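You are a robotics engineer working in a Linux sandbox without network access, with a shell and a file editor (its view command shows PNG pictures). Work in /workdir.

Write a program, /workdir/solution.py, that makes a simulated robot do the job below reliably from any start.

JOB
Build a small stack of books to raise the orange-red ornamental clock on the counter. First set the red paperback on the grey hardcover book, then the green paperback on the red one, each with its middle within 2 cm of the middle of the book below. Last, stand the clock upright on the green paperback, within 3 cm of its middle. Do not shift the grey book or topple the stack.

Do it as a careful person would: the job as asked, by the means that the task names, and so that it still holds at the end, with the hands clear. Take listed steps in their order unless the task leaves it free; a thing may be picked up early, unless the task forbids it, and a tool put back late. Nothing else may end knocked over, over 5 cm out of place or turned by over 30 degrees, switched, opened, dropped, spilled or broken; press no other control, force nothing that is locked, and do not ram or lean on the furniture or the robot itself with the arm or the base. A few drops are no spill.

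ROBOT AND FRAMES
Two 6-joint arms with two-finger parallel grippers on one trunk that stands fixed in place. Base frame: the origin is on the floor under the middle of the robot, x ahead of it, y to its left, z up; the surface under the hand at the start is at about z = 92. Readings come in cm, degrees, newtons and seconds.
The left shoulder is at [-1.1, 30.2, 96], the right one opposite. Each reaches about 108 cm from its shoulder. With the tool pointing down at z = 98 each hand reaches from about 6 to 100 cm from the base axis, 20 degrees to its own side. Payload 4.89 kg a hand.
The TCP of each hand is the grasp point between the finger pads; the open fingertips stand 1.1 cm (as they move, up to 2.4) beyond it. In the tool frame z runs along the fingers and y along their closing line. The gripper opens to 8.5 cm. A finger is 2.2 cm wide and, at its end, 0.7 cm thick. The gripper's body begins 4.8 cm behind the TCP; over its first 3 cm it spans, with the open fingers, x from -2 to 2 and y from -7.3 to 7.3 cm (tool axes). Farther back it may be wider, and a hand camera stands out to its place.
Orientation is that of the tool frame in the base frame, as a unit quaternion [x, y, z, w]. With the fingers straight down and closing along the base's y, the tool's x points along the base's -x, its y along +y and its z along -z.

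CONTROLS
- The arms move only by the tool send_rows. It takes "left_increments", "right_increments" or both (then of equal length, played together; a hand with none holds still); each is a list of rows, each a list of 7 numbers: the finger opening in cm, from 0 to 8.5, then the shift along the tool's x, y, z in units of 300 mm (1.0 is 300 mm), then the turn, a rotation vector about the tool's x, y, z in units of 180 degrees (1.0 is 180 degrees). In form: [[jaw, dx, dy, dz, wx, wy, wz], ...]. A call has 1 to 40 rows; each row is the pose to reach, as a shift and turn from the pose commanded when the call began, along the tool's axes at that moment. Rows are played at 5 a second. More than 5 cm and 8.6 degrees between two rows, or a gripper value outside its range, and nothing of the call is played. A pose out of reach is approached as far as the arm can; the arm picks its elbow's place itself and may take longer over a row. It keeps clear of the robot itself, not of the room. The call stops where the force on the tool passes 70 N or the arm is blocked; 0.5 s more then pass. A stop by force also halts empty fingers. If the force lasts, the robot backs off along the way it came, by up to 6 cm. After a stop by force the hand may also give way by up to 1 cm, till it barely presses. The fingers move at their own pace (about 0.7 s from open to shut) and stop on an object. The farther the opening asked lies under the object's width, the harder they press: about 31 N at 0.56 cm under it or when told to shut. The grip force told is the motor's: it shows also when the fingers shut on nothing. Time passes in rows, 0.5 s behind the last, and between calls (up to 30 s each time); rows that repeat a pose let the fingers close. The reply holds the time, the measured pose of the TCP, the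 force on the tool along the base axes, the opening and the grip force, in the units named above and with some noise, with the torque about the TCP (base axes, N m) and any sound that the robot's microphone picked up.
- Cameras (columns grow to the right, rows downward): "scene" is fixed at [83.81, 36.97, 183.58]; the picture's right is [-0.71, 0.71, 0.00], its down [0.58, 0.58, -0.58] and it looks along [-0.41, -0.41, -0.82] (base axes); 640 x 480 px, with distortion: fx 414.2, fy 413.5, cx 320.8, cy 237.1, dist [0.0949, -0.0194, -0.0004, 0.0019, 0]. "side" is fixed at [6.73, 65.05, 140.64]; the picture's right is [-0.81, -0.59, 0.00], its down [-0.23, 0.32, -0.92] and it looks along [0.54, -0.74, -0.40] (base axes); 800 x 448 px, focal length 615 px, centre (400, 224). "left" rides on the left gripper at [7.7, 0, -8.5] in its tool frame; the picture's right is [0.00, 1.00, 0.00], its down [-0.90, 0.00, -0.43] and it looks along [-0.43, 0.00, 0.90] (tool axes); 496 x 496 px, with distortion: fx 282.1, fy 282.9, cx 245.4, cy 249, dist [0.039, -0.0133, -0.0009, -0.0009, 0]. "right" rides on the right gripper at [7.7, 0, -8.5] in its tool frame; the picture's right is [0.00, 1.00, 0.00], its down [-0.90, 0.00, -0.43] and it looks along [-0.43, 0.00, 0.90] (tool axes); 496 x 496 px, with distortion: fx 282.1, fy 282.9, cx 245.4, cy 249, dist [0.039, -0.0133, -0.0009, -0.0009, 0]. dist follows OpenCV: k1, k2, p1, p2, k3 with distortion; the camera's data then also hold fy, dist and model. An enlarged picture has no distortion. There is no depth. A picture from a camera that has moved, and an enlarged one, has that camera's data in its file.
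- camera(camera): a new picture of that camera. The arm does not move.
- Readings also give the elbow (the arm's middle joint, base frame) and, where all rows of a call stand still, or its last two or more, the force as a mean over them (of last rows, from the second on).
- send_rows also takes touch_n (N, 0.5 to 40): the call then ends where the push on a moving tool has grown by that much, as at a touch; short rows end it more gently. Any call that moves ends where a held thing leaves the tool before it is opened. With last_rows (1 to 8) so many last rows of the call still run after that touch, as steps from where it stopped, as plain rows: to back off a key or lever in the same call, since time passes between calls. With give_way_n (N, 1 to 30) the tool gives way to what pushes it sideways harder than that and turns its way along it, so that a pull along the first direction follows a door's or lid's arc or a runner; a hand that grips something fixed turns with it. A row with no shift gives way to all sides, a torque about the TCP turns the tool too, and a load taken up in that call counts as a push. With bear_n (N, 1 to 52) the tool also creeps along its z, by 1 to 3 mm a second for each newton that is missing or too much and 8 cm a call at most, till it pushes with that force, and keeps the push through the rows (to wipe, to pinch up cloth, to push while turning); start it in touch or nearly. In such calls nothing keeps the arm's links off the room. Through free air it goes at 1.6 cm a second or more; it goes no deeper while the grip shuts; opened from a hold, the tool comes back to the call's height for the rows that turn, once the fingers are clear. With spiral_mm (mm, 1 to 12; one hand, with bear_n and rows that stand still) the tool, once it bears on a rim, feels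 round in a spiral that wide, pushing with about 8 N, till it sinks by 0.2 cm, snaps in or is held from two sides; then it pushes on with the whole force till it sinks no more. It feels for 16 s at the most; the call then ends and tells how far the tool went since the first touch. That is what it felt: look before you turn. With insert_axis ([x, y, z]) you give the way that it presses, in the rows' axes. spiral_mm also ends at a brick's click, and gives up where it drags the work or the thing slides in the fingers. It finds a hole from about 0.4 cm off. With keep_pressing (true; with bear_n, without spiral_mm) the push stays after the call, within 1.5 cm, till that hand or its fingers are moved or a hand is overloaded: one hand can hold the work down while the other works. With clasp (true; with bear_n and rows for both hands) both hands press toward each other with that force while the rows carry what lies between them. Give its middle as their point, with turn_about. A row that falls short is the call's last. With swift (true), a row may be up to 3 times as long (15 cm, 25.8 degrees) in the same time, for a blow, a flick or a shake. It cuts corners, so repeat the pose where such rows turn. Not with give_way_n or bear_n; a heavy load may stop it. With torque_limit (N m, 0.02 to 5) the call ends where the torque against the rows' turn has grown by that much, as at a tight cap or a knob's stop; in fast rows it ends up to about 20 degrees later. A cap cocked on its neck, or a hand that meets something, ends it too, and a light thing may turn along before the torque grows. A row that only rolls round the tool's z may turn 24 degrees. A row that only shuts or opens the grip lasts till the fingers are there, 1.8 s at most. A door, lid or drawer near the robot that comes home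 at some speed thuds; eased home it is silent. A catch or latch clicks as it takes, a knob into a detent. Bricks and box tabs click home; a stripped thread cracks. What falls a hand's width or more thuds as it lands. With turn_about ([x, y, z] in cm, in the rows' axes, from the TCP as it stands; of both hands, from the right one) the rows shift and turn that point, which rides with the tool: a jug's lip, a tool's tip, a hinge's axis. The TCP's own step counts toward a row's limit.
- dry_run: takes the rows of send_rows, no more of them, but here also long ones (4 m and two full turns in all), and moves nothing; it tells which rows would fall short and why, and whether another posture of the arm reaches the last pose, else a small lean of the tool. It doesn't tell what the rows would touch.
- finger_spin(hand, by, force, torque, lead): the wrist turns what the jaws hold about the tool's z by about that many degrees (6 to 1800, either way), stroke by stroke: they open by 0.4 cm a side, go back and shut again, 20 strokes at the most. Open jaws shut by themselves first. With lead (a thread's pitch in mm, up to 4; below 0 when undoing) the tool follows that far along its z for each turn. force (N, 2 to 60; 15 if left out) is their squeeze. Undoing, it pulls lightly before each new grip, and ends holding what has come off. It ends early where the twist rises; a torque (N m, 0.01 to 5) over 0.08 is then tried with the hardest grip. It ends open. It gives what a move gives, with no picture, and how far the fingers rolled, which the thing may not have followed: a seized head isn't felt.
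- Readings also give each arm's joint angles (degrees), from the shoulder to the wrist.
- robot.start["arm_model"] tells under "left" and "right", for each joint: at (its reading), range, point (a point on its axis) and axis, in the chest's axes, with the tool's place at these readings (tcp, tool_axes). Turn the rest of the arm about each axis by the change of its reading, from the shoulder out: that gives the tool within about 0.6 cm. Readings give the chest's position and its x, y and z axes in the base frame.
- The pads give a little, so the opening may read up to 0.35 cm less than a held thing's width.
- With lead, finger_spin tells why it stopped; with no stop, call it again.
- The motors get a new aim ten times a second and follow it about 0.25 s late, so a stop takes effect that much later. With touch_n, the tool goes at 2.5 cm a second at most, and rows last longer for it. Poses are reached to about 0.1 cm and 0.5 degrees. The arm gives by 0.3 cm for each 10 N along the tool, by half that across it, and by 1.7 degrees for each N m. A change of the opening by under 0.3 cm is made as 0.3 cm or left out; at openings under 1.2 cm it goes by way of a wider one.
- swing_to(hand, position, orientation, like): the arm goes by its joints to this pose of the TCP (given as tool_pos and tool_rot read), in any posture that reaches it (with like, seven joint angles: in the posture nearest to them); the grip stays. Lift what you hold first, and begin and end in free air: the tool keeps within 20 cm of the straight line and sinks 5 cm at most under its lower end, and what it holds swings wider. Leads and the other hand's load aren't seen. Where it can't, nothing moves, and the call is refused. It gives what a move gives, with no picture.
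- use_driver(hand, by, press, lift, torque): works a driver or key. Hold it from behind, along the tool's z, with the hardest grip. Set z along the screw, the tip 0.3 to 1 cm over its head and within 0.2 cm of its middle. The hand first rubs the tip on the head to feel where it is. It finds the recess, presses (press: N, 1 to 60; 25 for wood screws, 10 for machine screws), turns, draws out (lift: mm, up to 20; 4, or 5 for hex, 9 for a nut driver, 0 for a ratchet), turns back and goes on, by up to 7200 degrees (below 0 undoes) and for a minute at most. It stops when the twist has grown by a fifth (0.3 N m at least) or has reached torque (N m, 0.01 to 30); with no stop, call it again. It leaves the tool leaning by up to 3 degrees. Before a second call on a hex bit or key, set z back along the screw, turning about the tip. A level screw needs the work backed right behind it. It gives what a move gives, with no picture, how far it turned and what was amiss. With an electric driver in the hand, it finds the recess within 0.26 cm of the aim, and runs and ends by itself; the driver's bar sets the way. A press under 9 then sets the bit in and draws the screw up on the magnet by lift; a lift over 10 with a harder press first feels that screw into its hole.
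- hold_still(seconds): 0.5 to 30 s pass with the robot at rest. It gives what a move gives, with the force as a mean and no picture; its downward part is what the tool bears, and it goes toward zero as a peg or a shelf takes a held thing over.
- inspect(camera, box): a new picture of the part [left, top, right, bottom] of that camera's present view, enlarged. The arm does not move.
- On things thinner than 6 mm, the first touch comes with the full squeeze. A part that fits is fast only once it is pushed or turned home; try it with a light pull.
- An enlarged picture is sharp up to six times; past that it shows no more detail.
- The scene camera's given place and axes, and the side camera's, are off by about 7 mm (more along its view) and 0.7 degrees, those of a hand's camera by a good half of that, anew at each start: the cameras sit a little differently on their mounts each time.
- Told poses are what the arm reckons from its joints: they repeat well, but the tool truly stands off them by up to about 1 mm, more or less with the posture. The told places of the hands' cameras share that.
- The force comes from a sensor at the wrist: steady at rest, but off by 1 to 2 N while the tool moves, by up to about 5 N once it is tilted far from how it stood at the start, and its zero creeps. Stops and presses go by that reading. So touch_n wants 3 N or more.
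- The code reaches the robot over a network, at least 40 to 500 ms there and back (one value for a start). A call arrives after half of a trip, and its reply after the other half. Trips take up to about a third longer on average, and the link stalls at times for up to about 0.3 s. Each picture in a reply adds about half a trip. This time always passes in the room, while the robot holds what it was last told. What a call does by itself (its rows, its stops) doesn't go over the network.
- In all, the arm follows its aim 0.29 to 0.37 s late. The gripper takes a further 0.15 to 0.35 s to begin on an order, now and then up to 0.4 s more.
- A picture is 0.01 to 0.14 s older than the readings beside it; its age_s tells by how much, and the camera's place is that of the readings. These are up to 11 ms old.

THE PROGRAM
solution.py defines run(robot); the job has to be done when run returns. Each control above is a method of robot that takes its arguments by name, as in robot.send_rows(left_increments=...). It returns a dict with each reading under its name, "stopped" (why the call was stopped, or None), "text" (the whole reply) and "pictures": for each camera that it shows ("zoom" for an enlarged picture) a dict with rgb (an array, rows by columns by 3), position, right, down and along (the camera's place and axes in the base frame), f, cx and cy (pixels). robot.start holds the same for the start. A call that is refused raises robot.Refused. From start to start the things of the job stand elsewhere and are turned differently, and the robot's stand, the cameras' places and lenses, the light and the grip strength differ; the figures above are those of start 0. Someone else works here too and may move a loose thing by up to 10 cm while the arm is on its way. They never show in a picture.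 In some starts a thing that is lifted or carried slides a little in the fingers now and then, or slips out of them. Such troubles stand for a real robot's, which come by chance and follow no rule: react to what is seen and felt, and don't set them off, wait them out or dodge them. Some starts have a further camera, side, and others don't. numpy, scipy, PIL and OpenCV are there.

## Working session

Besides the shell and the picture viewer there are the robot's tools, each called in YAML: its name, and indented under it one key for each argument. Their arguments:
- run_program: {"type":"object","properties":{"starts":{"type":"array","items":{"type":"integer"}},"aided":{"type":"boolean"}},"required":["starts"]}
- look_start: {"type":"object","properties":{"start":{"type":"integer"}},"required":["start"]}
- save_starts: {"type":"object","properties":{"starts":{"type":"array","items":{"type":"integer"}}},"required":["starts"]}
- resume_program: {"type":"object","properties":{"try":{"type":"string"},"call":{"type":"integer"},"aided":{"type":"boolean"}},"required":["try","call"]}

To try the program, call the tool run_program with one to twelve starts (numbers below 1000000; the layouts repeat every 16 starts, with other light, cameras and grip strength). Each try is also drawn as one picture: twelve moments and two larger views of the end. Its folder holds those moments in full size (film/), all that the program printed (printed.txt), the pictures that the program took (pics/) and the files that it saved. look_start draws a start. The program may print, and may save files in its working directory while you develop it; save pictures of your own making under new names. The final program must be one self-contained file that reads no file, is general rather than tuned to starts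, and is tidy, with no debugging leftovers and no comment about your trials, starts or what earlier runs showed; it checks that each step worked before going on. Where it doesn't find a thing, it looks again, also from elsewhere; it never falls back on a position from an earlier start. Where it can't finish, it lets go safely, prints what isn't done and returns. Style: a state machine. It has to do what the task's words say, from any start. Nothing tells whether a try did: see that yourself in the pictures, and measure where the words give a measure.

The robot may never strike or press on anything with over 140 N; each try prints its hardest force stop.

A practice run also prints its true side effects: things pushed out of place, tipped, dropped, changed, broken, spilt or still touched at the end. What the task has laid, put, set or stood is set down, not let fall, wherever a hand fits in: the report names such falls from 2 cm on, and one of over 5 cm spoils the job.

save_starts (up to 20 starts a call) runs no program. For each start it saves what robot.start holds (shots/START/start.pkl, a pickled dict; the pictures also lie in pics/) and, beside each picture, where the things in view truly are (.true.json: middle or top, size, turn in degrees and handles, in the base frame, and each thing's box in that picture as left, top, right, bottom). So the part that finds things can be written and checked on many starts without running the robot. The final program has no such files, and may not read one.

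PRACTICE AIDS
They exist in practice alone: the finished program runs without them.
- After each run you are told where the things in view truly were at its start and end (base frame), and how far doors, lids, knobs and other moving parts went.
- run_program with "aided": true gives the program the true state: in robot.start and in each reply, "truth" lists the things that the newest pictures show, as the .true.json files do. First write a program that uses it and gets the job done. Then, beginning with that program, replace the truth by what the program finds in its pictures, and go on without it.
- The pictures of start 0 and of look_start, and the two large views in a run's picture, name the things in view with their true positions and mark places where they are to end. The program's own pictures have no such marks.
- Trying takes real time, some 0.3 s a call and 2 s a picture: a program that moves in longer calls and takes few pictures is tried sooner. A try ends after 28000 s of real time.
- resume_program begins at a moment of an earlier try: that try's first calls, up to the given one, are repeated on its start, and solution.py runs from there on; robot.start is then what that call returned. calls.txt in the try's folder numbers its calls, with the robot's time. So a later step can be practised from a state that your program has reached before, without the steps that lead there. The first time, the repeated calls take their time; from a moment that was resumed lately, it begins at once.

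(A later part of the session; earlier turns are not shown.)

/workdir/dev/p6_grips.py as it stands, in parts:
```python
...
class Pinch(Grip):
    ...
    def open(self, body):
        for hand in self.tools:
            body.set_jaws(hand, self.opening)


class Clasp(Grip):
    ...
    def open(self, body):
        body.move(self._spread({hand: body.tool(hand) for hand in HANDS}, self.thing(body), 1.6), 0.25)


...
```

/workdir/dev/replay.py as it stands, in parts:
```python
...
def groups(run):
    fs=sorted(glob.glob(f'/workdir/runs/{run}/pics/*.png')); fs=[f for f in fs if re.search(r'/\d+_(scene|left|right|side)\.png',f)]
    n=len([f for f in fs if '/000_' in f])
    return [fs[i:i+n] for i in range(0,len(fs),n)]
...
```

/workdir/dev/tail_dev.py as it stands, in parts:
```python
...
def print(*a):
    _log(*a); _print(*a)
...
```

run_program:
  starts: [12,13,16,17,18,19,20,21,23,24,25,26]
  aided: true

```text
start 12: the program ran to its end; ended at 460 s after 264 calls; force stops 0; side effects: none; picture: runs/018_start12/film.png
truly, at the start (base frame, cm): paperback middle [47.0, -34.5, 100.7], turned 0.0 degrees; book middle [48.8, 6.0, 93.6], turned -180.0 degrees; paperback middle [58.7, 28.0, 93.5], turned 178.0 degrees; ceramic clock middle [78.9, -14.2, 101.3], turned -108.0 degrees
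truly, at the end (base frame, cm): paperback middle [57.3, 27.5, 93.7], turned 85.0 degrees; book middle [48.8, 6.0, 93.6], turned 132.0 degrees; paperback middle [57.3, 27.6, 96.9], turned 95.0 degrees; ceramic clock middle [78.9, -14.2, 101.3], turned -108.0 degrees; detergent drawer middle [31.6, 17.6, 78.8], slid to 0.0 (shut 0.0, open 15.0); wash temperature dial middle [25.6, -12.1, 81.9], turned to -60.0 degrees (shut -60.0, open 60.0)
truly, parts that move: detergent drawer slides from 0 (shut) to 150 (open) mm: 0 at the start, 0 to 0 on the way, 0 at the end; wash program dial turns from 0 (shut) to 260 (open) degrees: 0 at the start, 0 to 0 on the way, 0 at the end; wash temperature dial turns from -60 (shut) to 60 (open) degrees: -60 at the start, -60 to -60 on the way, -60 at the end; washer start button slides from 0 (shut) to 3 (open) mm: -0 at the start, -0 to -0 on the way, -0 at the end; washer power button slides from 0 (shut) to 3 (open) mm: -0 at the start, -0 to -0 on the way, -0 at the end; tester plus contact arm turns from 0 (shut) to 100 (open) degrees: 100 at the start, 100 to 100 on the way, 100 at the end; washer delay button slides from 0 (shut) to 3 (open) mm: -0 at the start, -0 to -0 on the way, -0 at the end; galley faucet lever turns from 0 (shut) to 45 (open) degrees: 0 at the start, 0 to 0 on the way, 0 at the end
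GRASP: the fingers met something on their way to the red paperback
GRASP: the grip missed the red paperback
CHOOSE: no grip on the red paperback is in reach and clear
CHOOSE: no grip on the red paperback is in reach and clear
CHOOSE: no grip on the red paperback is in reach and clear
CHOOSE: no grip on the red paperback is in reach and clear
CHOOSE: no grip on the red paperback is in reach and clear
CHOOSE: no grip on the red paperback is in reach and clear
CHOOSE: no grip on the red paperback is in reach and clear
CHOOSE: no grip on the red paperback is in reach and clear
CHOOSE: no grip on the red paperback is in reach and clear
CHOOSE: no grip on the red paperback is in reach and clear
not done: the red paperback is not on the middle of the grey hardcover
not done: the green paperback is not on the middle of the red paperback
not done: the clock is not on the middle of the green paperback

start 13: the program ran to its end; ended at 626 s after 385 calls; force stops 0; side effects: none; picture: runs/018_start13/film.png
truly, at the start (base frame, cm): paperback middle [44.0, -28.9, 100.7], turned 0.0 degrees; book middle [48.8, 1.0, 93.6], turned -180.0 degrees; paperback middle [58.7, 23.0, 93.5], turned 178.0 degrees; ceramic clock middle [66.9, -14.0, 101.3], turned -108.0 degrees
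truly, at the end (base frame, cm): paperback middle [48.6, 1.2, 96.9], turned 71.0 degrees; book middle [48.8, 1.1, 93.6], turned -74.0 degrees; paperback middle [59.2, 22.9, 93.5], turned -102.0 degrees; ceramic clock middle [66.3, -13.3, 101.3], turned -133.0 degrees; galley light switch middle [93.3, 9.5, 111.5], turned to 6.0 degrees (shut -6.0, open 6.0); detergent drawer middle [31.6, 12.6, 78.8], slid to 0.0 (shut 0.0, open 15.0)
truly, parts that move: detergent drawer slides from 0 (shut) to 150 (open) mm: 0 at the start, 0 to 0 on the way, 0 at the end; wash temperature dial turns from -60 (shut) to 60 (open) degrees: -60 at the start, -60 to -60 on the way, -60 at the end; wash program dial turns from 0 (shut) to 260 (open) degrees: 0 at the start, 0 to 0 on the way, 0 at the end; washer start button slides from 0 (shut) to 3 (open) mm: -0 at the start, -0 to -0 on the way, -0 at the end; washer power button slides from 0 (shut) to 3 (open) mm: -0 at the start, -0 to -0 on the way, -0 at the end; washer delay button slides from 0 (shut) to 3 (open) mm: -0 at the start, -0 to -0 on the way, -0 at the end; washer extra rinse button slides from 0 (shut) to 3 (open) mm: -0 at the start, -0 to -0 on the way, -0 at the end; washer soak button slides from 0 (shut) to 3 (open) mm: -0 at the start, -0 to -0 on the way, -0 at the end
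CARRY: the red paperback left the grip
SET_DOWN: the place for the green paperback does not show steadily
SET_DOWN: the place for the green paperback does not show steadily
not done: the red paperback is not on the middle of the grey hardcover
not done: the green paperback is not on the middle of the red paperback
not done: the clock is not on the middle of the green paperback

start 16: the program ran to its end; ended at 436 s after 303 calls; force stops 0; side effects: none; picture: runs/018_start16/film.png
truly, at the start (base frame, cm): paperback middle [54.1, -36.5, 100.7], turned 0.0 degrees; book middle [48.8, 1.0, 93.6], turned -180.0 degrees; paperback middle [58.7, 23.0, 93.5], turned 178.0 degrees; ceramic clock middle [73.0, -18.9, 101.3], turned -108.0 degrees
truly, at the end (base frame, cm): paperback middle [60.3, 23.0, 93.7], turned 64.0 degrees; book middle [48.8, 1.0, 93.6], turned 141.0 degrees; paperback middle [60.5, 23.1, 96.9], turned -116.0 degrees; ceramic clock middle [73.0, -18.9, 101.3], turned -108.0 degrees; tester plus contact arm middle [70.0, -75.6, 95.4], turned to 100.0 degrees (shut 0.0, open 100.0); rubber pump impeller middle [53.0, -81.0, 83.1], turned 0.0 degrees; yellow fuse middle [44.0, -77.0, 82.5], turned 90.0 degrees; orange flashlight cell middle [43.0, -88.0, 84.9], turned 0.0 degrees; orange handheld radio middle [51.1, -97.0, 92.0], turned -80.0 degrees; blue fuse middle [39.5, -77.0, 82.5], turned 90.0 degrees; green flashlight cell middle [37.0, -88.0, 84.9], turned 0.0 degrees; red fuse middle [35.0, -77.0, 82.5], turned 90.0 degrees; tester button middle [77.3, -90.0, 90.4], slid to -0.0 (shut 0.0, open 0.3); yellow handheld radio middle [41.1, -103.0, 92.0], turned -90.0 degrees; charging dock switch middle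 [75.7, -104.5, 90.2], turned to -25.0 degrees (shut -25.0, open 25.0); jug of green brass cleaning solution middle [53.5, -114.0, 89.2], turned -160.0 degrees
truly, parts that move: detergent drawer slides from 0 (shut) to 150 (open) mm: 0 at the start, 0 to 0 on the way, 0 at the end; tester plus contact arm turns from 0 (shut) to 100 (open) degrees: 100 at the start, 100 to 100 on the way, 100 at the end; galley faucet lever turns from 0 (shut) to 45 (open) degrees: 0 at the start, 0 to 0 on the way, 0 at the end; galley light switch turns from -6 (shut) to 6 (open) degrees: 6 at the start, 6 to 6 on the way, 6 at the end; tester button slides from 0 (shut) to 3 (open) mm: -0 at the start, -0 to -0 on the way, -0 at the end; charging dock switch turns from -25 (shut) to 25 (open) degrees: -25 at the start, -25 to -25 on the way, -25 at the end
CHOOSE: no grip on the green paperback is in reach and clear
CHOOSE: no grip on the green paperback is in reach and clear
APPROACH: the red paperback shows in a new place each time
APPROACH: the red paperback shows in a new place each time
APPROACH: the red paperback shows in a new place each time
APPROACH: the red paperback shows in a new place each time
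APPROACH: the red paperback shows in a new place each time
APPROACH: the red paperback shows in a new place each time
APPROACH: the red paperback shows in a new place each time
APPROACH: the red paperback shows in a new place each time
APPROACH: the red paperback shows in a new place each time
APPROACH: the red paperback shows in a new place each time
not done: the red paperback is not on the middle of the grey hardcover
not done: the green paperback is not on the middle of the red paperback
not done: the clock is not on the middle of the green paperback

start 17: the program ran to its end; ended at 212 s after 100 calls; force stops 0; side effects: none; picture: runs/018_start17/film.png
truly, at the start (base frame, cm): paperback middle [48.5, -34.2, 100.7], turned 0.0 degrees; book middle [48.8, -4.0, 93.6], turned -180.0 degrees; paperback middle [58.7, 18.0, 93.5], turned 178.0 degrees; ceramic clock middle [79.5, -21.6, 101.3], turned -108.0 degrees
truly, at the end (base frame, cm): paperback middle [49.3, -4.1, 96.9], turned 59.0 degrees; book middle [48.8, -4.0, 93.6], turned -172.0 degrees; paperback middle [49.6, -3.8, 100.1], turned -126.0 degrees; ceramic clock middle [49.7, -3.9, 110.9], turned -133.0 degrees; wash temperature dial middle [25.6, -22.1, 81.9], turned to -60.0 degrees (shut -60.0, open 60.0); detergent drawer middle [31.6, 7.6, 78.8], slid to 0.0 (shut 0.0, open 15.0)
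truly, parts that move: detergent drawer slides from 0 (shut) to 150 (open) mm: 0 at the start, 0 to 0 on the way, 0 at the end; wash temperature dial turns from -60 (shut) to 60 (open) degrees: -60 at the start, -60 to -60 on the way, -60 at the end; wash program dial turns from 0 (shut) to 260 (open) degrees: 0 at the start, 0 to 0 on the way, 0 at the end; washer start button slides from 0 (shut) to 3 (open) mm: -0 at the start, -0 to -0 on the way, -0 at the end; washer power button slides from 0 (shut) to 3 (open) mm: -0 at the start, -0 to -0 on the way, -0 at the end; washer delay button slides from 0 (shut) to 3 (open) mm: -0 at the start, -0 to -0 on the way, -0 at the end; washer extra rinse button slides from 0 (shut) to 3 (open) mm: -0 at the start, -0 to -0 on the way, -0 at the end; washer soak button slides from 0 (shut) to 3 (open) mm: -0 at the start, -0 to -0 on the way, -0 at the end
done: the red paperback is on the grey hardcover, 0.5 cm from its middle
done: the green paperback is on the red paperback, 0.3 cm from its middle
done: the clock is on the green paperback, 0.2 cm from its middle

start 18: the program ran to its end; ended at 368 s after 240 calls; force stops 1, the hardest at 71 N; side effects: none; picture: runs/018_start18/film.png
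truly, at the start (base frame, cm): paperback middle [56.2, -29.5, 100.7], turned 0.0 degrees; book middle [48.8, -4.0, 93.6], turned -180.0 degrees; paperback middle [58.7, 18.0, 93.5], turned 178.0 degrees; ceramic clock middle [65.1, -24.6, 101.3], turned -108.0 degrees; detergent drawer middle [31.6, 7.6, 78.8], slid to 0.0 (shut 0.0, open 15.0)
truly, at the end (base frame, cm): paperback middle [53.6, 6.1, 96.0], turned 90.0 degrees; book middle [48.8, -4.0, 93.6], turned -102.0 degrees; paperback middle [58.0, 17.6, 93.5], turned 90.0 degrees; ceramic clock middle [65.1, -24.6, 101.3], turned -108.0 degrees; wash temperature dial middle [25.6, -22.1, 81.9], turned to -60.0 degrees (shut -60.0, open 60.0)
truly, parts that move: detergent drawer slides from 0 (shut) to 150 (open) mm: 0 at the start, 0 to 0 on the way, 0 at the end; wash temperature dial turns from -60 (shut) to 60 (open) degrees: -60 at the start, -60 to -60 on the way, -60 at the end; wash program dial turns from 0 (shut) to 260 (open) degrees: 0 at the start, 0 to 0 on the way, 0 at the end; galley faucet lever turns from 0 (shut) to 45 (open) degrees: 0 at the start, 0 to 0 on the way, 0 at the end; galley light switch turns from -6 (shut) to 6 (open) degrees: 6 at the start, 6 to 6 on the way, 6 at the end; tester plus contact arm turns from 0 (shut) to 100 (open) degrees: 100 at the start, 100 to 100 on the way, 100 at the end
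GRASP: the fingers met something on their way to the green paperback
CARRY: the place for the green paperback does not show steadily
SET_DOWN: the green paperback left the grip
CHOOSE: no grip on the red paperback is in reach and clear
CHOOSE: no grip on the red paperback is in reach and clear
CHOOSE: no grip on the red paperback is in reach and clear
CHOOSE: no grip on the red paperback is in reach and clear
CHOOSE: no grip on the red paperback is in reach and clear
CHOOSE: no grip on the red paperback is in reach and clear
CHOOSE: no grip on the red paperback is in reach and clear
CHOOSE: no grip on the red paperback is in reach and clear
CHOOSE: no grip on the red paperback is in reach and clear
not done: the red paperback is not on the middle of the grey hardcover
not done: the green paperback is not on the middle of the red paperback
not done: the clock is not on the middle of the green paperback

start 19: the program ran to its end; ended at 245 s after 189 calls; force stops 0; side effects: none; picture: runs/018_start19/film.png
truly, at the start (base frame, cm): paperback middle [55.6, -37.9, 100.7], turned 0.0 degrees; book middle [48.8, -4.0, 93.6], turned -180.0 degrees; paperback middle [58.7, 18.0, 93.5], turned 178.0 degrees; ceramic clock middle [86.2, -14.2, 101.3], turned -108.0 degrees
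truly, at the end (base frame, cm): paperback middle [49.0, -4.0, 96.9], turned 138.0 degrees; book middle [48.8, -4.0, 93.6], turned -113.0 degrees; paperback middle [48.6, -3.9, 100.1], turned -42.0 degrees; ceramic clock middle [86.2, -14.2, 101.3], turned -108.0 degrees
truly, parts that move: detergent drawer slides from 0 (shut) to 150 (open) mm: 0 at the start, 0 to 0 on the way, 0 at the end; galley light switch turns from -6 (shut) to 6 (open) degrees: 6 at the start, 6 to 6 on the way, 6 at the end; galley faucet lever turns from 0 (shut) to 45 (open) degrees: 0 at the start, 0 to 0 on the way, 0 at the end
CHOOSE: no grip on the green paperback is in reach and clear
CHOOSE: no grip on the green paperback is in reach and clear
CHOOSE: no grip on the green paperback is in reach and clear
CHOOSE: no grip on the green paperback is in reach and clear
CHOOSE: no grip on the green paperback is in reach and clear
CHOOSE: no grip on the green paperback is in reach and clear
CHOOSE: no grip on the green paperback is in reach and clear
CHOOSE: no grip on the green paperback is in reach and clear
CHOOSE: no grip on the green paperback is in reach and clear
CHOOSE: no grip on the green paperback is in reach and clear
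CHOOSE: no grip on the green paperback is in reach and clear
CHOOSE: no grip on the green paperback is in reach and clear
not done: the red paperback is not on the middle of the grey hardcover
not done: the green paperback is not on the middle of the red paperback
not done: the clock is not on the middle of the green paperback

start 20: the program ran to its end; ended at 563 s after 275 calls; force stops 0; side effects: none; picture: runs/018_start20/film.png
truly, at the start (base frame, cm): paperback middle [44.8, -20.0, 100.7], turned 0.0 degrees; book middle [63.8, 6.0, 93.6], turned -180.0 degrees; paperback middle [73.7, 28.0, 93.5], turned 178.0 degrees; ceramic clock middle [92.2, -30.4, 101.3], turned -108.0 degrees
truly, at the end (base frame, cm): paperback middle [63.8, 6.2, 96.9], turned 80.0 degrees; book middle [63.8, 6.0, 93.6], turned -100.0 degrees; paperback middle [73.5, 27.7, 93.5], turned -130.0 degrees; ceramic clock middle [92.2, -30.4, 101.3], turned -108.0 degrees; detergent drawer middle [46.6, 17.6, 78.8], slid to 0.0 (shut 0.0, open 15.0)
truly, parts that move: detergent drawer slides from 0 (shut) to 150 (open) mm: 0 at the start, 0 to 0 on the way, 0 at the end; wash temperature dial turns from -60 (shut) to 60 (open) degrees: -60 at the start, -60 to -60 on the way, -60 at the end; wash program dial turns from 0 (shut) to 260 (open) degrees: 0 at the start, 0 to 0 on the way, 0 at the end; washer start button slides from 0 (shut) to 3 (open) mm: -0 at the start, -0 to -0 on the way, -0 at the end; washer power button slides from 0 (shut) to 3 (open) mm: -0 at the start, -0 to -0 on the way, -0 at the end; washer delay button slides from 0 (shut) to 3 (open) mm: -0 at the start, -0 to -0 on the way, -0 at the end; washer extra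 rinse button slides from 0 (shut) to 3 (open) mm: -0 at the start, -0 to -0 on the way, -0 at the end; washer soak button slides from 0 (shut) to 3 (open) mm: -0 at the start, -0 to -0 on the way, -0 at the end
CARRY: there is no clear way for the green paperback
CARRY: there is no clear way for the green paperback
CARRY: there is no clear way for the green paperback
done: the red paperback is on the grey hardcover, 0.3 cm from its middle
not done: the green paperback is not on the middle of the red paperback
not done: the clock is not on the middle of the green paperback

start 21: the program ran to its end; ended at 209 s after 102 calls; force stops 0; side effects: none; picture: runs/018_start21/film.png
truly, at the start (base frame, cm): paperback middle [41.5, -36.6, 100.7], turned 0.0 degrees; book middle [48.8, 1.0, 93.6], turned -180.0 degrees; paperback middle [58.7, 23.0, 93.5], turned 178.0 degrees; ceramic clock middle [89.5, -26.2, 101.3], turned -108.0 degrees
truly, at the end (base frame, cm): paperback middle [48.9, 0.8, 96.9], turned 81.0 degrees; book middle [48.8, 1.0, 93.6], turned -176.0 degrees; paperback middle [48.9, 1.0, 100.1], turned -102.0 degrees; ceramic clock middle [49.1, 1.2, 110.9], turned -133.0 degrees; detergent drawer middle [31.6, 12.6, 78.8], slid to 0.0 (shut 0.0, open 15.0)
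truly, parts that move: detergent drawer slides from 0 (shut) to 150 (open) mm: 0 at the start, 0 to 0 on the way, 0 at the end; wash program dial turns from 0 (shut) to 260 (open) degrees: 0 at the start, 0 to 0 on the way, 0 at the end; wash temperature dial turns from -60 (shut) to 60 (open) degrees: -60 at the start, -60 to -60 on the way, -60 at the end; galley faucet lever turns from 0 (shut) to 45 (open) degrees: 0 at the start, 0 to 0 on the way, 0 at the end; galley light switch turns from -6 (shut) to 6 (open) degrees: 6 at the start, 6 to 6 on the way, 6 at the end
done: the red paperback is on the grey hardcover, 0.4 cm from its middle
done: the green paperback is on the red paperback, 0.5 cm from its middle
done: the clock is on the green paperback, 0.3 cm from its middle

start 23: the program ran to its end; ended at 1694 s after 945 calls; force stops 0; side effects: none; picture: runs/018_start23/film.png
truly, at the start (base frame, cm): paperback middle [37.2, -39.0, 100.7], turned 0.0 degrees; book middle [48.8, -4.0, 93.6], turned -180.0 degrees; paperback middle [58.7, 18.0, 93.5], turned 178.0 degrees; ceramic clock middle [59.2, -28.6, 101.3], turned -108.0 degrees
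truly, at the end (base frame, cm): paperback middle [57.3, 17.7, 93.7], turned -113.0 degrees; book middle [48.8, -4.0, 93.6], turned 129.0 degrees; paperback middle [57.1, 17.5, 96.9], turned 67.0 degrees; ceramic clock middle [59.2, -28.6, 101.3], turned -108.0 degrees; tester plus contact arm middle [70.0, -80.6, 95.4], turned to 100.0 degrees (shut 0.0, open 100.0); rubber pump impeller middle [53.0, -86.0, 83.1], turned 0.0 degrees; yellow fuse middle [44.0, -82.0, 82.5], turned 90.0 degrees; blue fuse middle [39.5, -82.0, 82.5], turned 90.0 degrees; red fuse middle [35.0, -82.0, 82.5], turned 90.0 degrees; orange flashlight cell middle [43.0, -93.0, 84.9], turned 0.0 degrees; green flashlight cell middle [37.0, -93.0, 84.9], turned 0.0 degrees; tester button middle [77.3, -95.0, 90.4], slid to -0.0 (shut 0.0, open 0.3); orange handheld radio middle [51.1, -102.0, 92.0], turned -80.0 degrees; detergent drawer middle [31.6, 7.6, 78.8], slid to 0.0 (shut 0.0, open 15.0)
truly, parts that move: detergent drawer slides from 0 (shut) to 150 (open) mm: 0 at the start, 0 to 0 on the way, 0 at the end; wash program dial turns from 0 (shut) to 260 (open) degrees: 0 at the start, 0 to 0 on the way, 0 at the end; wash temperature dial turns from -60 (shut) to 60 (open) degrees: -60 at the start, -60 to -60 on the way, -60 at the end; washer start button slides from 0 (shut) to 3 (open) mm: -0 at the start, -0 to -0 on the way, -0 at the end; washer power button slides from 0 (shut) to 3 (open) mm: -0 at the start, -0 to -0 on the way, -0 at the end; washer delay button slides from 0 (shut) to 3 (open) mm: -0 at the start, -0 to -0 on the way, -0 at the end; washer extra rinse button slides from 0 (shut) to 3 (open) mm: -0 at the start, -0 to -0 on the way, -0 at the end; washer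 soak button slides from 0 (shut) to 3 (open) mm: -0 at the start, -0 to -0 on the way, -0 at the end
GRASP: the grip missed the red paperback
CHOOSE: no grip on the red paperback is in reach and clear
APPROACH: the red paperback shows in a new place each time
APPROACH: the red paperback shows in a new place each time
APPROACH: the red paperback shows in a new place each time
APPROACH: the red paperback shows in a new place each time
APPROACH: the red paperback shows in a new place each time
APPROACH: the red paperback shows in a new place each time
APPROACH: the red paperback shows in a new place each time
APPROACH: the red paperback shows in a new place each time
CHOOSE: no grip on the red paperback is in reach and clear
APPROACH: the red paperback shows in a new place each time
not done: the red paperback is not on the middle of the grey hardcover
not done: the green paperback is not on the middle of the red paperback
not done: the clock is not on the middle of the green paperback

start 24: the program ran to its end; ended at 206 s after 124 calls; force stops 0; side effects: none; picture: runs/018_start24/film.png
truly, at the start (base frame, cm): paperback middle [36.8, -40.4, 100.7], turned 0.0 degrees; book middle [48.8, 1.0, 93.6], turned -180.0 degrees; paperback middle [58.7, 23.0, 93.5], turned 178.0 degrees; ceramic clock middle [82.7, -24.2, 101.3], turned -108.0 degrees
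truly, at the end (base frame, cm): paperback middle [49.7, 0.7, 96.9], turned 89.0 degrees; book middle [48.8, 1.0, 93.6], turned 158.0 degrees; paperback middle [49.7, 1.0, 100.1], turned -102.0 degrees; ceramic clock middle [82.7, -24.2, 101.3], turned -108.0 degrees; yellow handheld radio middle [41.1, -103.0, 92.0], turned -90.0 degrees; green flashlight cell middle [37.0, -88.0, 84.9], turned 0.0 degrees; orange flashlight cell middle [43.0, -88.0, 84.9], turned 0.0 degrees; orange handheld radio middle [51.1, -97.0, 92.0], turned -80.0 degrees
truly, parts that move: detergent drawer slides from 0 (shut) to 150 (open) mm: 0 at the start, 0 to 0 on the way, 0 at the end; wash program dial turns from 0 (shut) to 260 (open) degrees: 0 at the start, 0 to 0 on the way, 0 at the end; wash temperature dial turns from -60 (shut) to 60 (open) degrees: -60 at the start, -60 to -60 on the way, -60 at the end; washer extra rinse button slides from 0 (shut) to 3 (open) mm: -0 at the start, -0 to -0 on the way, -0 at the end; washer delay button slides from 0 (shut) to 3 (open) mm: -0 at the start, -0 to -0 on the way, -0 at the end; washer power button slides from 0 (shut) to 3 (open) mm: -0 at the start, -0 to -0 on the way, -0 at the end; washer start button slides from 0 (shut) to 3 (open) mm: -0 at the start, -0 to -0 on the way, -0 at the end; galley faucet lever turns from 0 (shut) to 45 (open) degrees: 0 at the start, 0 to 0 on the way, 0 at the end
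SET_DOWN: the place for the green paperback does not show steadily
not found: the red paperback
not done: the red paperback is not on the middle of the grey hardcover
not done: the green paperback is not on the middle of the red paperback
not done: the clock is not on the middle of the green paperback

start 25: the program ran to its end; ended at 892 s after 470 calls; force stops 0; side effects: none; picture: runs/018_start25/film.png
truly, at the start (base frame, cm): paperback middle [45.1, -37.2, 100.7], turned 0.0 degrees; book middle [48.8, 6.0, 93.6], turned -180.0 degrees; paperback middle [58.7, 28.0, 93.5], turned 178.0 degrees; ceramic clock middle [70.9, -27.6, 101.3], turned -108.0 degrees
truly, at the end (base frame, cm): paperback middle [61.2, 28.0, 93.7], turned -100.0 degrees; book middle [48.8, 6.0, 93.6], turned 126.0 degrees; paperback middle [61.0, 27.6, 96.9], turned 80.0 degrees; ceramic clock middle [70.9, -27.6, 101.3], turned -108.0 degrees
truly, parts that move: detergent drawer slides from 0 (shut) to 150 (open) mm: 0 at the start, 0 to 0 on the way, 0 at the end; wash program dial turns from 0 (shut) to 260 (open) degrees: 0 at the start, 0 to 0 on the way, 0 at the end; tester plus contact arm turns from 0 (shut) to 100 (open) degrees: 100 at the start, 100 to 100 on the way, 100 at the end; wash temperature dial turns from -60 (shut) to 60 (open) degrees: -60 at the start, -60 to -60 on the way, -60 at the end; washer extra rinse button slides from 0 (shut) to 3 (open) mm: -0 at the start, -0 to -0 on the way, -0 at the end; washer delay button slides from 0 (shut) to 3 (open) mm: -0 at the start, -0 to -0 on the way, -0 at the end; washer power button slides from 0 (shut) to 3 (open) mm: -0 at the start, -0 to -0 on the way, -0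 at the end; washer soak button slides from 0 (shut) to 3 (open) mm: -0 at the start, -0 to -0 on the way, -0 at the end
SET_DOWN: the place for the green paperback does not show steadily
GRASP: the grip missed the red paperback
GRASP: the grip missed the red paperback
APPROACH: the red paperback shows in a new place each time
GRASP: the grip missed the red paperback
CHOOSE: no grip on the red paperback is in reach and clear
GRASP: the grip missed the red paperback
not done: the red paperback is not on the middle of the grey hardcover
not done: the green paperback is not on the middle of the red paperback
not done: the clock is not on the middle of the green paperback

start 26: the program ran to its end; ended at 197 s after 158 calls; force stops 0; side effects: none; picture: runs/018_start26/film.png
truly, at the start (base frame, cm): paperback middle [56.5, -34.1, 100.7], turned 0.0 degrees; book middle [48.8, 1.0, 93.6], turned -180.0 degrees; paperback middle [58.7, 23.0, 93.5], turned 178.0 degrees; ceramic clock middle [76.6, -37.7, 101.3], turned -108.0 degrees
truly, at the end (base frame, cm): paperback middle [49.4, 0.9, 96.9], turned 99.0 degrees; book middle [48.8, 1.0, 93.6], turned -177.0 degrees; paperback middle [49.3, 1.2, 100.1], turned -81.0 degrees; ceramic clock middle [76.6, -37.7, 101.3], turned -108.0 degrees
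truly, parts that move: detergent drawer slides from 0 (shut) to 150 (open) mm: 0 at the start, 0 to 0 on the way, 0 at the end; galley faucet lever turns from 0 (shut) to 45 (open) degrees: 0 at the start, 0 to 0 on the way, 0 at the end; galley light switch turns from -6 (shut) to 6 (open) degrees: 6 at the start, 6 to 6 on the way, 6 at the end
CHOOSE: no grip on the green paperback is in reach and clear
CHOOSE: no grip on the green paperback is in reach and clear
CHOOSE: no grip on the green paperback is in reach and clear
CHOOSE: no grip on the green paperback is in reach and clear
CHOOSE: no grip on the green paperback is in reach and clear
CHOOSE: no grip on the green paperback is in reach and clear
CHOOSE: no grip on the green paperback is in reach and clear
CHOOSE: no grip on the green paperback is in reach and clear
CHOOSE: no grip on the green paperback is in reach and clear
CHOOSE: no grip on the green paperback is in reach and clear
CHOOSE: no grip on the green paperback is in reach and clear
CHOOSE: no grip on the green paperback is in reach and clear
not done: the red paperback is not on the middle of the grey hardcover
not done: the green paperback is not on the middle of the red paperback
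not done: the clock is not on the middle of the green paperback
```

```bash
cd /workdir; for s in 19 24 26; do echo == $s; grep -v '^  #' runs/018_start$s/log.txt | cut -c1-300 | awk '/APPROACH green/{f=1} f' | head -16; done
```

```text
== 19
APPROACH green
  see10 #71 0.1s green (58.8 17.8 93.5) s0 q0.79/242 d0.48 e(0.1 -0.2 -0.0) | red (48.7 -3.9 96.9) s0 q0.87/119 d0.64 e(-0.3 0.1 -0.0) | clock (86.1 -14.3 101.3) s0 q0.82/157 d1.88 e(-0.1 -0.1 -0.0) | grey (49.0 -4.0 93.6) s0 q0.82/284 d0.62 e(0.2 0.0 -0.0)
GRASP green
CARRY green
  see11 #87 0.1s green (48.9 -3.9 102.4) s0 q0.95/141 d0.33 e(0.1 -0.0 -0.3) | red (48.7 -3.9 96.9) s0 q0.82/97 d1.80 e(-0.3 0.1 -0.0) | clock (86.1 -14.3 101.3) s0 q0.82/157 d1.84 e(-0.1 -0.1 -0.0) | grey (49.0 -4.0 93.6) s0 q0.83/272 d0.67 e(0.2 0.0 -0.0)
     in hand [-0.   6.9  0.7] [-0.1 -6.9  0.7] [ 0.   -0.49 -0.87] [-0.    0.34 -0.94]
SET_DOWN green
  see12 #93 0.5s green (48.8 -3.9 99.8) s0 q0.95/142 d0.33 e(0.2 0.0 -0.3) | red (53.2 -86.1 97.5) s0 q0.64/62 d12.24 e(4.2 -82.1 0.6) | clock (86.1 -14.3 101.3) s0 q0.84/138 d1.84 e(-0.1 -0.1 -0.0) | grey (49.0 -3.9 93.6) s0 q0.84/284 d0.61 e(0.2 0.1 -0.0)
     in hand [-0.   6.9  0.8] [-0.2 -6.9  0.7] [ 0.   -0.48 -0.87] [-0.    0.34 -0.94]
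RELEASE green
WITHDRAW green
LOOK green
  see13 #101 2.0s green (48.0 -3.9 97.5) s0 q0.61/137 d1.38 e(-0.6 -0.0 -2.6) | red (48.9 -95.2 90.5) s16 q0.65/102 d13.65 e(-0.1 -91.2 -6.4) | clock (86.1 -14.2 101.3) s0 q0.82/185 d1.30 e(-0.1 -0.0 -0.0) | grey (48.7 -3.9 93.6) s0 q0.84/430 d0.46 e(-0.1 0.1 -0.0)
CHOOSE green
CHOOSE: no grip on the green paperback is in reach and clear
RECOVER green
== 24
APPROACH green
  see6 #41 0.1s green (58.9 22.7 93.5) s0 q0.76/228 d0.53 e(0.2 -0.3 -0.0) | red (49.6 0.9 96.9) s0 q0.88/76 d0.94 e(-0.1 0.2 -0.0) | clock (82.1 -24.1 101.3) s0 q0.80/92 d4.44 e(-0.6 0.1 -0.0) | grey (48.6 0.9 93.6) s0 q0.82/198 d0.70 e(-0.2 -0.1 -0.0)
GRASP green
CARRY green
  see7 #55 0.1s green (49.4 0.8 102.3) s1 q0.91/122 d0.29 e(-0.2 -0.1 -0.3) | red (49.6 0.9 96.9) s0 q0.93/57 d2.16 e(-0.1 0.2 -0.0) | clock (82.1 -24.1 101.3) s0 q0.83/82 d4.18 e(-0.6 0.1 -0.0) | grey (48.6 0.9 93.6) s0 q0.81/144 d0.76 e(-0.2 -0.1 -0.0)
     in hand [0.2 6.9 0.8] [ 0.3 -6.8  0.8] [ 0.   -0.51 -0.86] [ 0.01  0.32 -0.95]
SET_DOWN green
  see8 #61 0.6s green (49.5 1.0 99.8) s0 q0.92/108 d0.28 e(-0.2 -0.0 -0.3) | red MISSING best 0.42 | clock (82.1 -24.1 101.3) s0 q0.75/93 d5.14 e(-0.6 0.1 -0.0) | grey (48.6 1.0 93.6) s0 q0.81/161 d0.63 e(-0.2 0.0 -0.0)
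     in hand [0.2 7.  0.8] [ 0.3 -6.9  0.9] [ 0.   -0.5  -0.86] [ 0.01  0.32 -0.95]
SET_DOWN: the place for the green paperback does not show steadily
RECOVER green
  see9 #68 0.4s green (49.6 0.9 99.8) s0 q0.82/235 d0.47 e(-0.1 -0.1 -0.3) | red MISSING best 0.64 | clock (82.1 -24.1 101.3) s0 q0.75/71 d5.51 e(-0.6 0.1 -0.0) | grey (48.8 1.0 93.6) s0 q0.79/236 d0.70 e(0.0 0.0 -0.0)
WITHDRAW green
LOOK green
  see10 #74 2.3s green (49.6 0.9 99.8) s0 q0.87/258 d0.41 e(-0.1 -0.1 -0.3) | red MISSING best 0.43 | clock (82.1 -24.1 101.3) s0 q0.67/120 d2.46 e(-0.6 0.1 -0.0) | grey (48.7 1.2 93.6) s0 q0.83/467 d0.52 e(-0.1 0.2 -0.0)
CHOOSE green
== 26
APPROACH green
  see6 #41 1.7s green (58.6 22.9 93.5) s0 q0.78/235 d0.50 e(-0.1 -0.1 -0.0) | red (49.0 1.1 96.9) s0 q0.82/119 d0.86 e(-0.4 0.2 -0.0) | clock (75.9 -37.6 101.3) s0 q0.73/157 d2.42 e(-0.7 0.1 0.0) | grey (48.1 1.0 93.6) s0 q0.68/229 d1.01 e(-0.7 -0.0 -0.0)
GRASP green
CARRY green
  see7 #56 1.2s green (49.0 1.1 102.8) s1 q0.92/123 d0.36 e(-0.2 0.0 0.2) | red (49.0 1.1 96.9) s0 q0.77/105 d2.41 e(-0.4 0.2 -0.0) | clock (75.9 -37.6 101.3) s0 q0.74/157 d2.33 e(-0.7 0.1 0.0) | grey (48.1 0.9 93.6) s0 q0.74/259 d1.34 e(-0.7 -0.1 -0.0)
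     in hand [0.  7.  0.4] [ 0.2 -6.8  0.3] [-0.01 -0.5  -0.86] [-0.01  0.31 -0.95]
SET_DOWN green
  see8 #62 1.8s green (49.1 1.1 100.4) s1 q0.90/127 d0.38 e(-0.2 -0.1 0.3) | red (81.5 -35.4 100.7) s0 q0.60/50 d7.29 e(32.1 -36.3 3.8) | clock (75.9 -37.6 101.3) s0 q0.73/157 d2.39 e(-0.7 0.1 0.0) | grey (48.1 1.0 93.6) s0 q0.70/280 d0.94 e(-0.7 -0.0 -0.0)
     in hand [-0.   7.   0.4] [ 0.1 -6.9  0.3] [-0.01 -0.5  -0.87] [-0.02  0.32 -0.95]
RELEASE green
WITHDRAW green
LOOK green
  see9 #70 1.8s green (49.4 1.1 97.5) s0 q0.59/143 d1.44 e(0.1 -0.1 -2.6) | red (51.3 -102.9 85.7) s18 q0.79/92 d8.65 e(1.9 -103.8 -11.2) | clock (76.1 -37.6 101.3) s0 q0.77/204 d1.35 e(-0.5 0.1 0.0) | grey (48.0 0.9 93.6) s0 q0.79/443 d0.58 e(-0.8 -0.1 -0.0)
CHOOSE green
CHOOSE: no grip on the green paperback is in reach and clear
RECOVER green
```

```bash
cd /workdir; cat > dev/short.py <<'EOF'
import sys,re
# compact view of a log: only states, plans and things that are off
def short(run,n=60,skip=0):
    out=[]
    for l in open(f'/workdir/runs/{run}/log.txt'):
        l=l.rstrip()
        if l.startswith('  #'):
            if 'stopped' in l and 'as much as was asked' not in l or "['" in l: out.append(l[:260])
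            continue
        if l.startswith('  see'):
            head,rest=re.match(r'  (see\d+ #\d+) \S+ (.*)',l).groups(); bad=[]
            for p in rest.split(' | '):
                e=re.search(r' e\((.*?)\)',p); s=re.search(r' s(\d+) ',p)
                if 'MISSING' in p or (e and max(abs(float(x)) for x in e.group(1).split())>0.95) : bad.append(p)
            if bad: out.append(f'  {head} '+' | '.join(bad))
        elif l.startswith('   plan'): out.append(l[:110])
        elif l.startswith('     in hand'): out[-1]+=' '+l.strip()[8:].split('] [')[0]+']'
        elif re.match(r'[A-Z_]+ \w+$',l):
            w=l.split()[0][:5].lower()
            if out and out[-1].startswith('>'): out[-1]+=' '+w
            else: out.append('> '+w)
        else: out.append(l)
    print('==',run); print('\n'.join(out[skip:skip+n]))
if __name__=='__main__':
    for r in sys.argv[2:]: short(r,int(sys.argv[1]))
EOF
python3 dev/short.py 16 018_start12 018_start13 018_start16 018_start18 018_start20 018_start23 018_start25 | cut -c1-260;  python3 dev/short.py 26 018_start19 | cut -c1-200 | head -14
```

```text
== 018_start12
> choos
   plan 0.7s red grey Pinch ['right'] cost 0.0 (180, -1) [ 0. -0. -1.]
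> appro grasp carry [ 5.  -0.   0.1] carry [5.  0.1 0.1] set_d [5.  0.1 0.1] relea withd look choos
   plan 0.3s green red Clasp ['left', 'right'] cost 4.000170664470534 (180, 1) [ 0.   -0.5  -0.87] [-0.    0.3
> appro grasp carry [0.3 7.  0.3] set_d
  see8 #62 red (49.8 -89.8 85.6) s26 q0.58/134 d10.46 e(0.2 -95.5 -11.3) | clock (77.4 -19.7 98.3) s0 q0.63/70 d5.29 e(-1.5 -5.5 -3.0) [0.3 7.  0.3]
> relea withd look
  see9 #70 green (49.3 1.9 96.7) s0 q0.61/297 d1.38 e(-0.3 -3.8 -3.4) | red MISSING best 0.53
> choos find look
  see10 #75 green (49.6 2.0 96.7) s0 q0.64/294 d1.18 e(-0.0 -3.7 -3.4) | red MISSING best 0.50
> choos find look
  see11 #80 green (49.9 3.8 96.7) s0 q0.68/298 d0.91 e(0.3 -1.9 -3.4) | red MISSING best 0.44
> choos find look
  see12 #85 green (50.1 4.2 96.7) s0 q0.78/245 d0.78 e(0.5 -1.5 -3.4) | red MISSING best 0.37
> choos find look
  see13 #90 green (50.6 3.6 96.7) s0 q0.83/171 d0.93 e(1.0 -2.1 -3.4) | red MISSING best 0.51
== 018_start13
> choos
   plan 0.6s red grey Pinch ['right'] cost 0.0 (180, -1) [ 0.  0. -1.]
> appro grasp carry
  #10 t23.9 rows 19 r[45.24, -11.83, 113.49] F[-0.6, 0.5, 1.7] w0.0 stopped in row 19 (right hand): the held thing left the tool; the commanded pose is now the measured one
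CARRY: the red paperback left the grip
> recov withd look choos
   plan 0.3s red grey Clasp ['left', 'right'] cost 22.115517328614043 (180, -1) [ 0.5  -0.03 -0.87] [-0.17  0.
> appro grasp carry [10.3  0.3 -0.7] set_d [10.3  0.4 -0.7] relea withd look choos
   plan 0.4s green red Clasp ['left', 'right'] cost 4.000000675972183 (180, 1) [ 0.   -0.5  -0.87] [-0.    0.3
> appro grasp carry [0.3 7.  0.8] set_d
  see10 #83 red MISSING best 0.57 [0.3 7.1 0.9]
SET_DOWN: the place for the green paperback does not show steadily
> recov
  see11 #90 red (47.9 -76.4 97.5) s0 q0.71/17 d14.86 e(-0.7 -77.6 0.6)
> withd look
  see12 #96 red (50.1 -92.5 88.7) s14 q0.76/70 d26.36 e(1.5 -93.7 -8.2)
== 018_start16
> choos
   plan 0.6s red grey Pinch ['right'] cost 0.0 (180, -1) [-0. -0. -1.]
> appro grasp carry [ 5.4  0.1 -0. ] carry [ 5.5  0.2 -0. ] set_d [ 5.5  0.2 -0. ] relea withd look choos
   plan 0.3s green red Clasp ['left', 'right'] cost 4.0005892404369465 (180, 1) [-0.   -0.5  -0.87] [ 0.    0.
> appro grasp carry [0.1 7.  0.6] carry [0.1 6.9 0.5] set_d
  see9 #66 red (50.1 -88.2 97.5) s0 q0.69/65 d8.59 e(4.0 -91.1 0.6) [0.1 7.  0.6]
> relea withd look
  see10 #74 red (51.7 -69.7 97.5) s0 q0.55/125 d6.30 e(5.6 -72.6 0.6)
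> choos
CHOOSE: no grip on the green paperback is in reach and clear
> recov
  see11 #78 red (51.7 -69.6 97.5) s0 q0.55/125 d6.27 e(5.6 -72.5 0.6)
> withd look
  see12 #82 red (51.7 -69.6 97.5) s0 q0.55/125 d6.30 e(5.6 -72.5 0.6)
> choos
CHOOSE: no grip on the green paperback is in reach and clear
== 018_start18
> choos
   plan 0.6s red grey Pinch ['right'] cost 12.5 (180, -1) [-0. -0. -1.]
> appro grasp carry [ 4.4 -2.6  0. ] set_d [ 4.3 -2.7  0. ] relea withd look choos
   plan 0.3s green red Clasp ['left', 'right'] cost 4.000604319227488 (180, 1) [ 0.   -0.5  -0.87] [-0.    0.3
> appro grasp
GRASP: the fingers met something on their way to the green paperback
> recov withd look choos
   plan 0.2s green red Clasp ['left', 'right'] cost 23.517963318931677 (180, 1) [-0.17 -0.   -0.98] [ 0.34  0.
> appro grasp carry
  see9 #72 red MISSING best 0.71 [9.9 0.2 0.7]
CARRY: the place for the green paperback does not show steadily
> recov
  see10 #80 red MISSING best 0.58
> withd look
  see11 #86 red MISSING best 0.47
> choos find look
== 018_start20
> choos
   plan 0.6s red grey Pinch ['right'] cost 0.0 (180, -1) [-0.  0. -1.]
> appro grasp carry [ 5.  0. -0.] carry [ 5.   0.1 -0. ] set_d [4.9 0.1 0. ] relea withd look choos
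   plan 0.2s green red Clasp ['left', 'right'] cost 4.000615899914829 (180, 1) [ 0.   -0.5  -0.87] [-0.    0.3
> appro grasp carry
  see7 #54 red (67.3 1.8 96.9) s0 q0.61/76 d5.26 e(0.5 -4.3 -0.0) [-0.2  7.   0.6]
> carry
CARRY: there is no clear way for the green paperback
> recov
  see8 #62 red (67.3 1.8 96.9) s0 kept(0.35/117) e(0.5 -4.3 -0.0)
> withd look
  see9 #68 red (66.4 3.2 96.9) s0 q0.69/140 d1.05 e(-0.4 -2.9 -0.0)
> choos
   plan 0.3s green None Clasp ['left', 'right'] cost 3.2008963013333247 (0, 1) [-0.   -0.49 -0.87] [-0.    0.5
> appro
  see10 #74 red (66.4 3.2 96.9) s0 kept(0.36/112) e(-0.4 -2.9 -0.0)
== 018_start23
> choos
   plan 0.6s red grey Pinch ['right'] cost 0.0 (180, -1) [ 0.  0. -1.]
> appro grasp carry
  see2 #14 red (44.7 -20.6 107.0) s29 q0.87/197 d0.48 e(-0.9 0.7 1.8) [ 6.2  0.4 -0. ]
> carry [ 7.3  0.8 -0. ] set_d [ 7.8  0.8 -0.1] relea withd look choos
   plan 0.4s green red Clasp ['left', 'right'] cost 4.0000291300401 (180, 1) [-0.   -0.5  -0.87] [ 0.    0.34 
> appro grasp carry
  see7 #55 clock (59.5 -16.5 101.5) s0 q0.80/92 d3.09 e(0.3 12.1 0.2) [0.1 6.9 0.7]
> set_d
  see8 #61 red (57.6 -61.3 97.5) s0 q0.57/75 d11.50 e(8.3 -56.7 0.6) | clock (59.2 -17.0 101.5) s0 q0.79/98 d3.63 e(0.0 11.6 0.2) [0.1 7.  0.6]
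> relea withd look
  see9 #70 green (48.4 -8.6 96.7) s0 q0.67/261 d1.29 e(-0.7 -3.8 -3.4) | red (46.6 -72.5 97.5) s0 q0.53/132 d7.67 e(-2.7 -67.9 0.6)
> choos
   plan 0.5s green None Clasp ['left', 'right'] cost 3.2114144313362445 (0, 1) [-0.02 -0.5  -0.87] [ 0.02  0.5
> appro
  see10 #76 green (51.0 -3.9 96.7) s0 q0.60/255 d1.09 e(1.9 0.9 -3.4) | red (58.3 -60.9 97.5) s0 q0.63/66 d8.95 e(9.0 -56.3 0.6)
== 018_start25
  see0 #0 grey (48.9 7.0 93.6) s0 q0.74/503 d0.69 e(0.1 1.0 -0.0)
> choos
   plan 0.6s red grey Pinch ['right'] cost 0.0 (180, -1) [-0. -0. -1.]
> appro grasp carry [ 5.2  0.1 -0. ] carry [ 5.2  0.1 -0. ] set_d [ 5.2  0.2 -0. ] relea withd look choos
   plan 0.4s red grey Clasp ['left', 'right'] cost 3.2015839215694486 (180, -1) [-0.01 -0.5  -0.87] [ 0.01  0.
> appro grasp carry [ 0.1  6.9 -0.2] set_d [ 0.1  6.9 -0.2] relea withd look choos
   plan 0.4s green red Clasp ['left', 'right'] cost 4.000402722202811 (180, 1) [ 0.   -0.5  -0.87] [-0.    0.3
> appro grasp carry [0.1 6.9 0.8] set_d
  see12 #93 red MISSING best 0.65 [0.  7.  1.1]
SET_DOWN: the place for the green paperback does not show steadily
> recov
  see13 #100 green MISSING best 0.75 | red (68.5 -22.9 104.0) s0 q0.53/85 d6.84 e(19.6 -28.9 7.1) | grey (90.4 19.5 93.6) s0 q0.69/142 d4.27 e(41.6 13.5 0.0)
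> withd look
  see14 #106 green MISSING best 0.52 | red MISSING best 0.68 | grey MISSING best 0.47
> choos find look
  see15 #111 green (49.0 7.0 96.7) s0 q0.53/151 d1.68 e(0.3 1.3 -3.4) | red MISSING best 0.44 | grey (52.0 9.5 93.6) s0 q0.66/330 d1.01 e(3.2 3.5 -0.0)
== 018_start19
> choos
   plan 0.6s red grey Pinch ['right'] cost 0.0 (180, -1) [-0. -0. -1.]
> appro grasp carry [ 5.7  0.4 -0. ] carry [ 5.3  0.4 -0. ] set_d [ 5.4  0.4 -0.1] relea withd look choos
   plan 0.4s red grey Clasp ['left', 'right'] cost 3.2000558631287648 (180, -1) [ 0.   -0.5  -0.87] [-0.    0.
> appro grasp carry [-0.1  7.1 -0.2] set_d [-0.2  7.1 -0.2] relea withd look choos
   plan 0.4s green red Clasp ['left', 'right'] cost 4.000933943834463 (180, 1) [ 0.01 -0.5  -0.87] [-0.    0.3
> appro grasp carry [-0.   6.9  0.7] set_d
  see12 #93 red (53.2 -86.1 97.5) s0 q0.64/62 d12.24 e(4.2 -82.1 0.6) [-0.   6.9  0.8]
> relea withd look
  see13 #101 green (48.0 -3.9 97.5) s0 q0.61/137 d1.38 e(-0.6 -0.0 -2.6) | red (48.9 -95.2 90.5) s16 q0.65/102 d13.65 e(-0.1 -91.2 -6.4)
> choos
CHOOSE: no grip on the green paperback is in reach and clear
> recov
```

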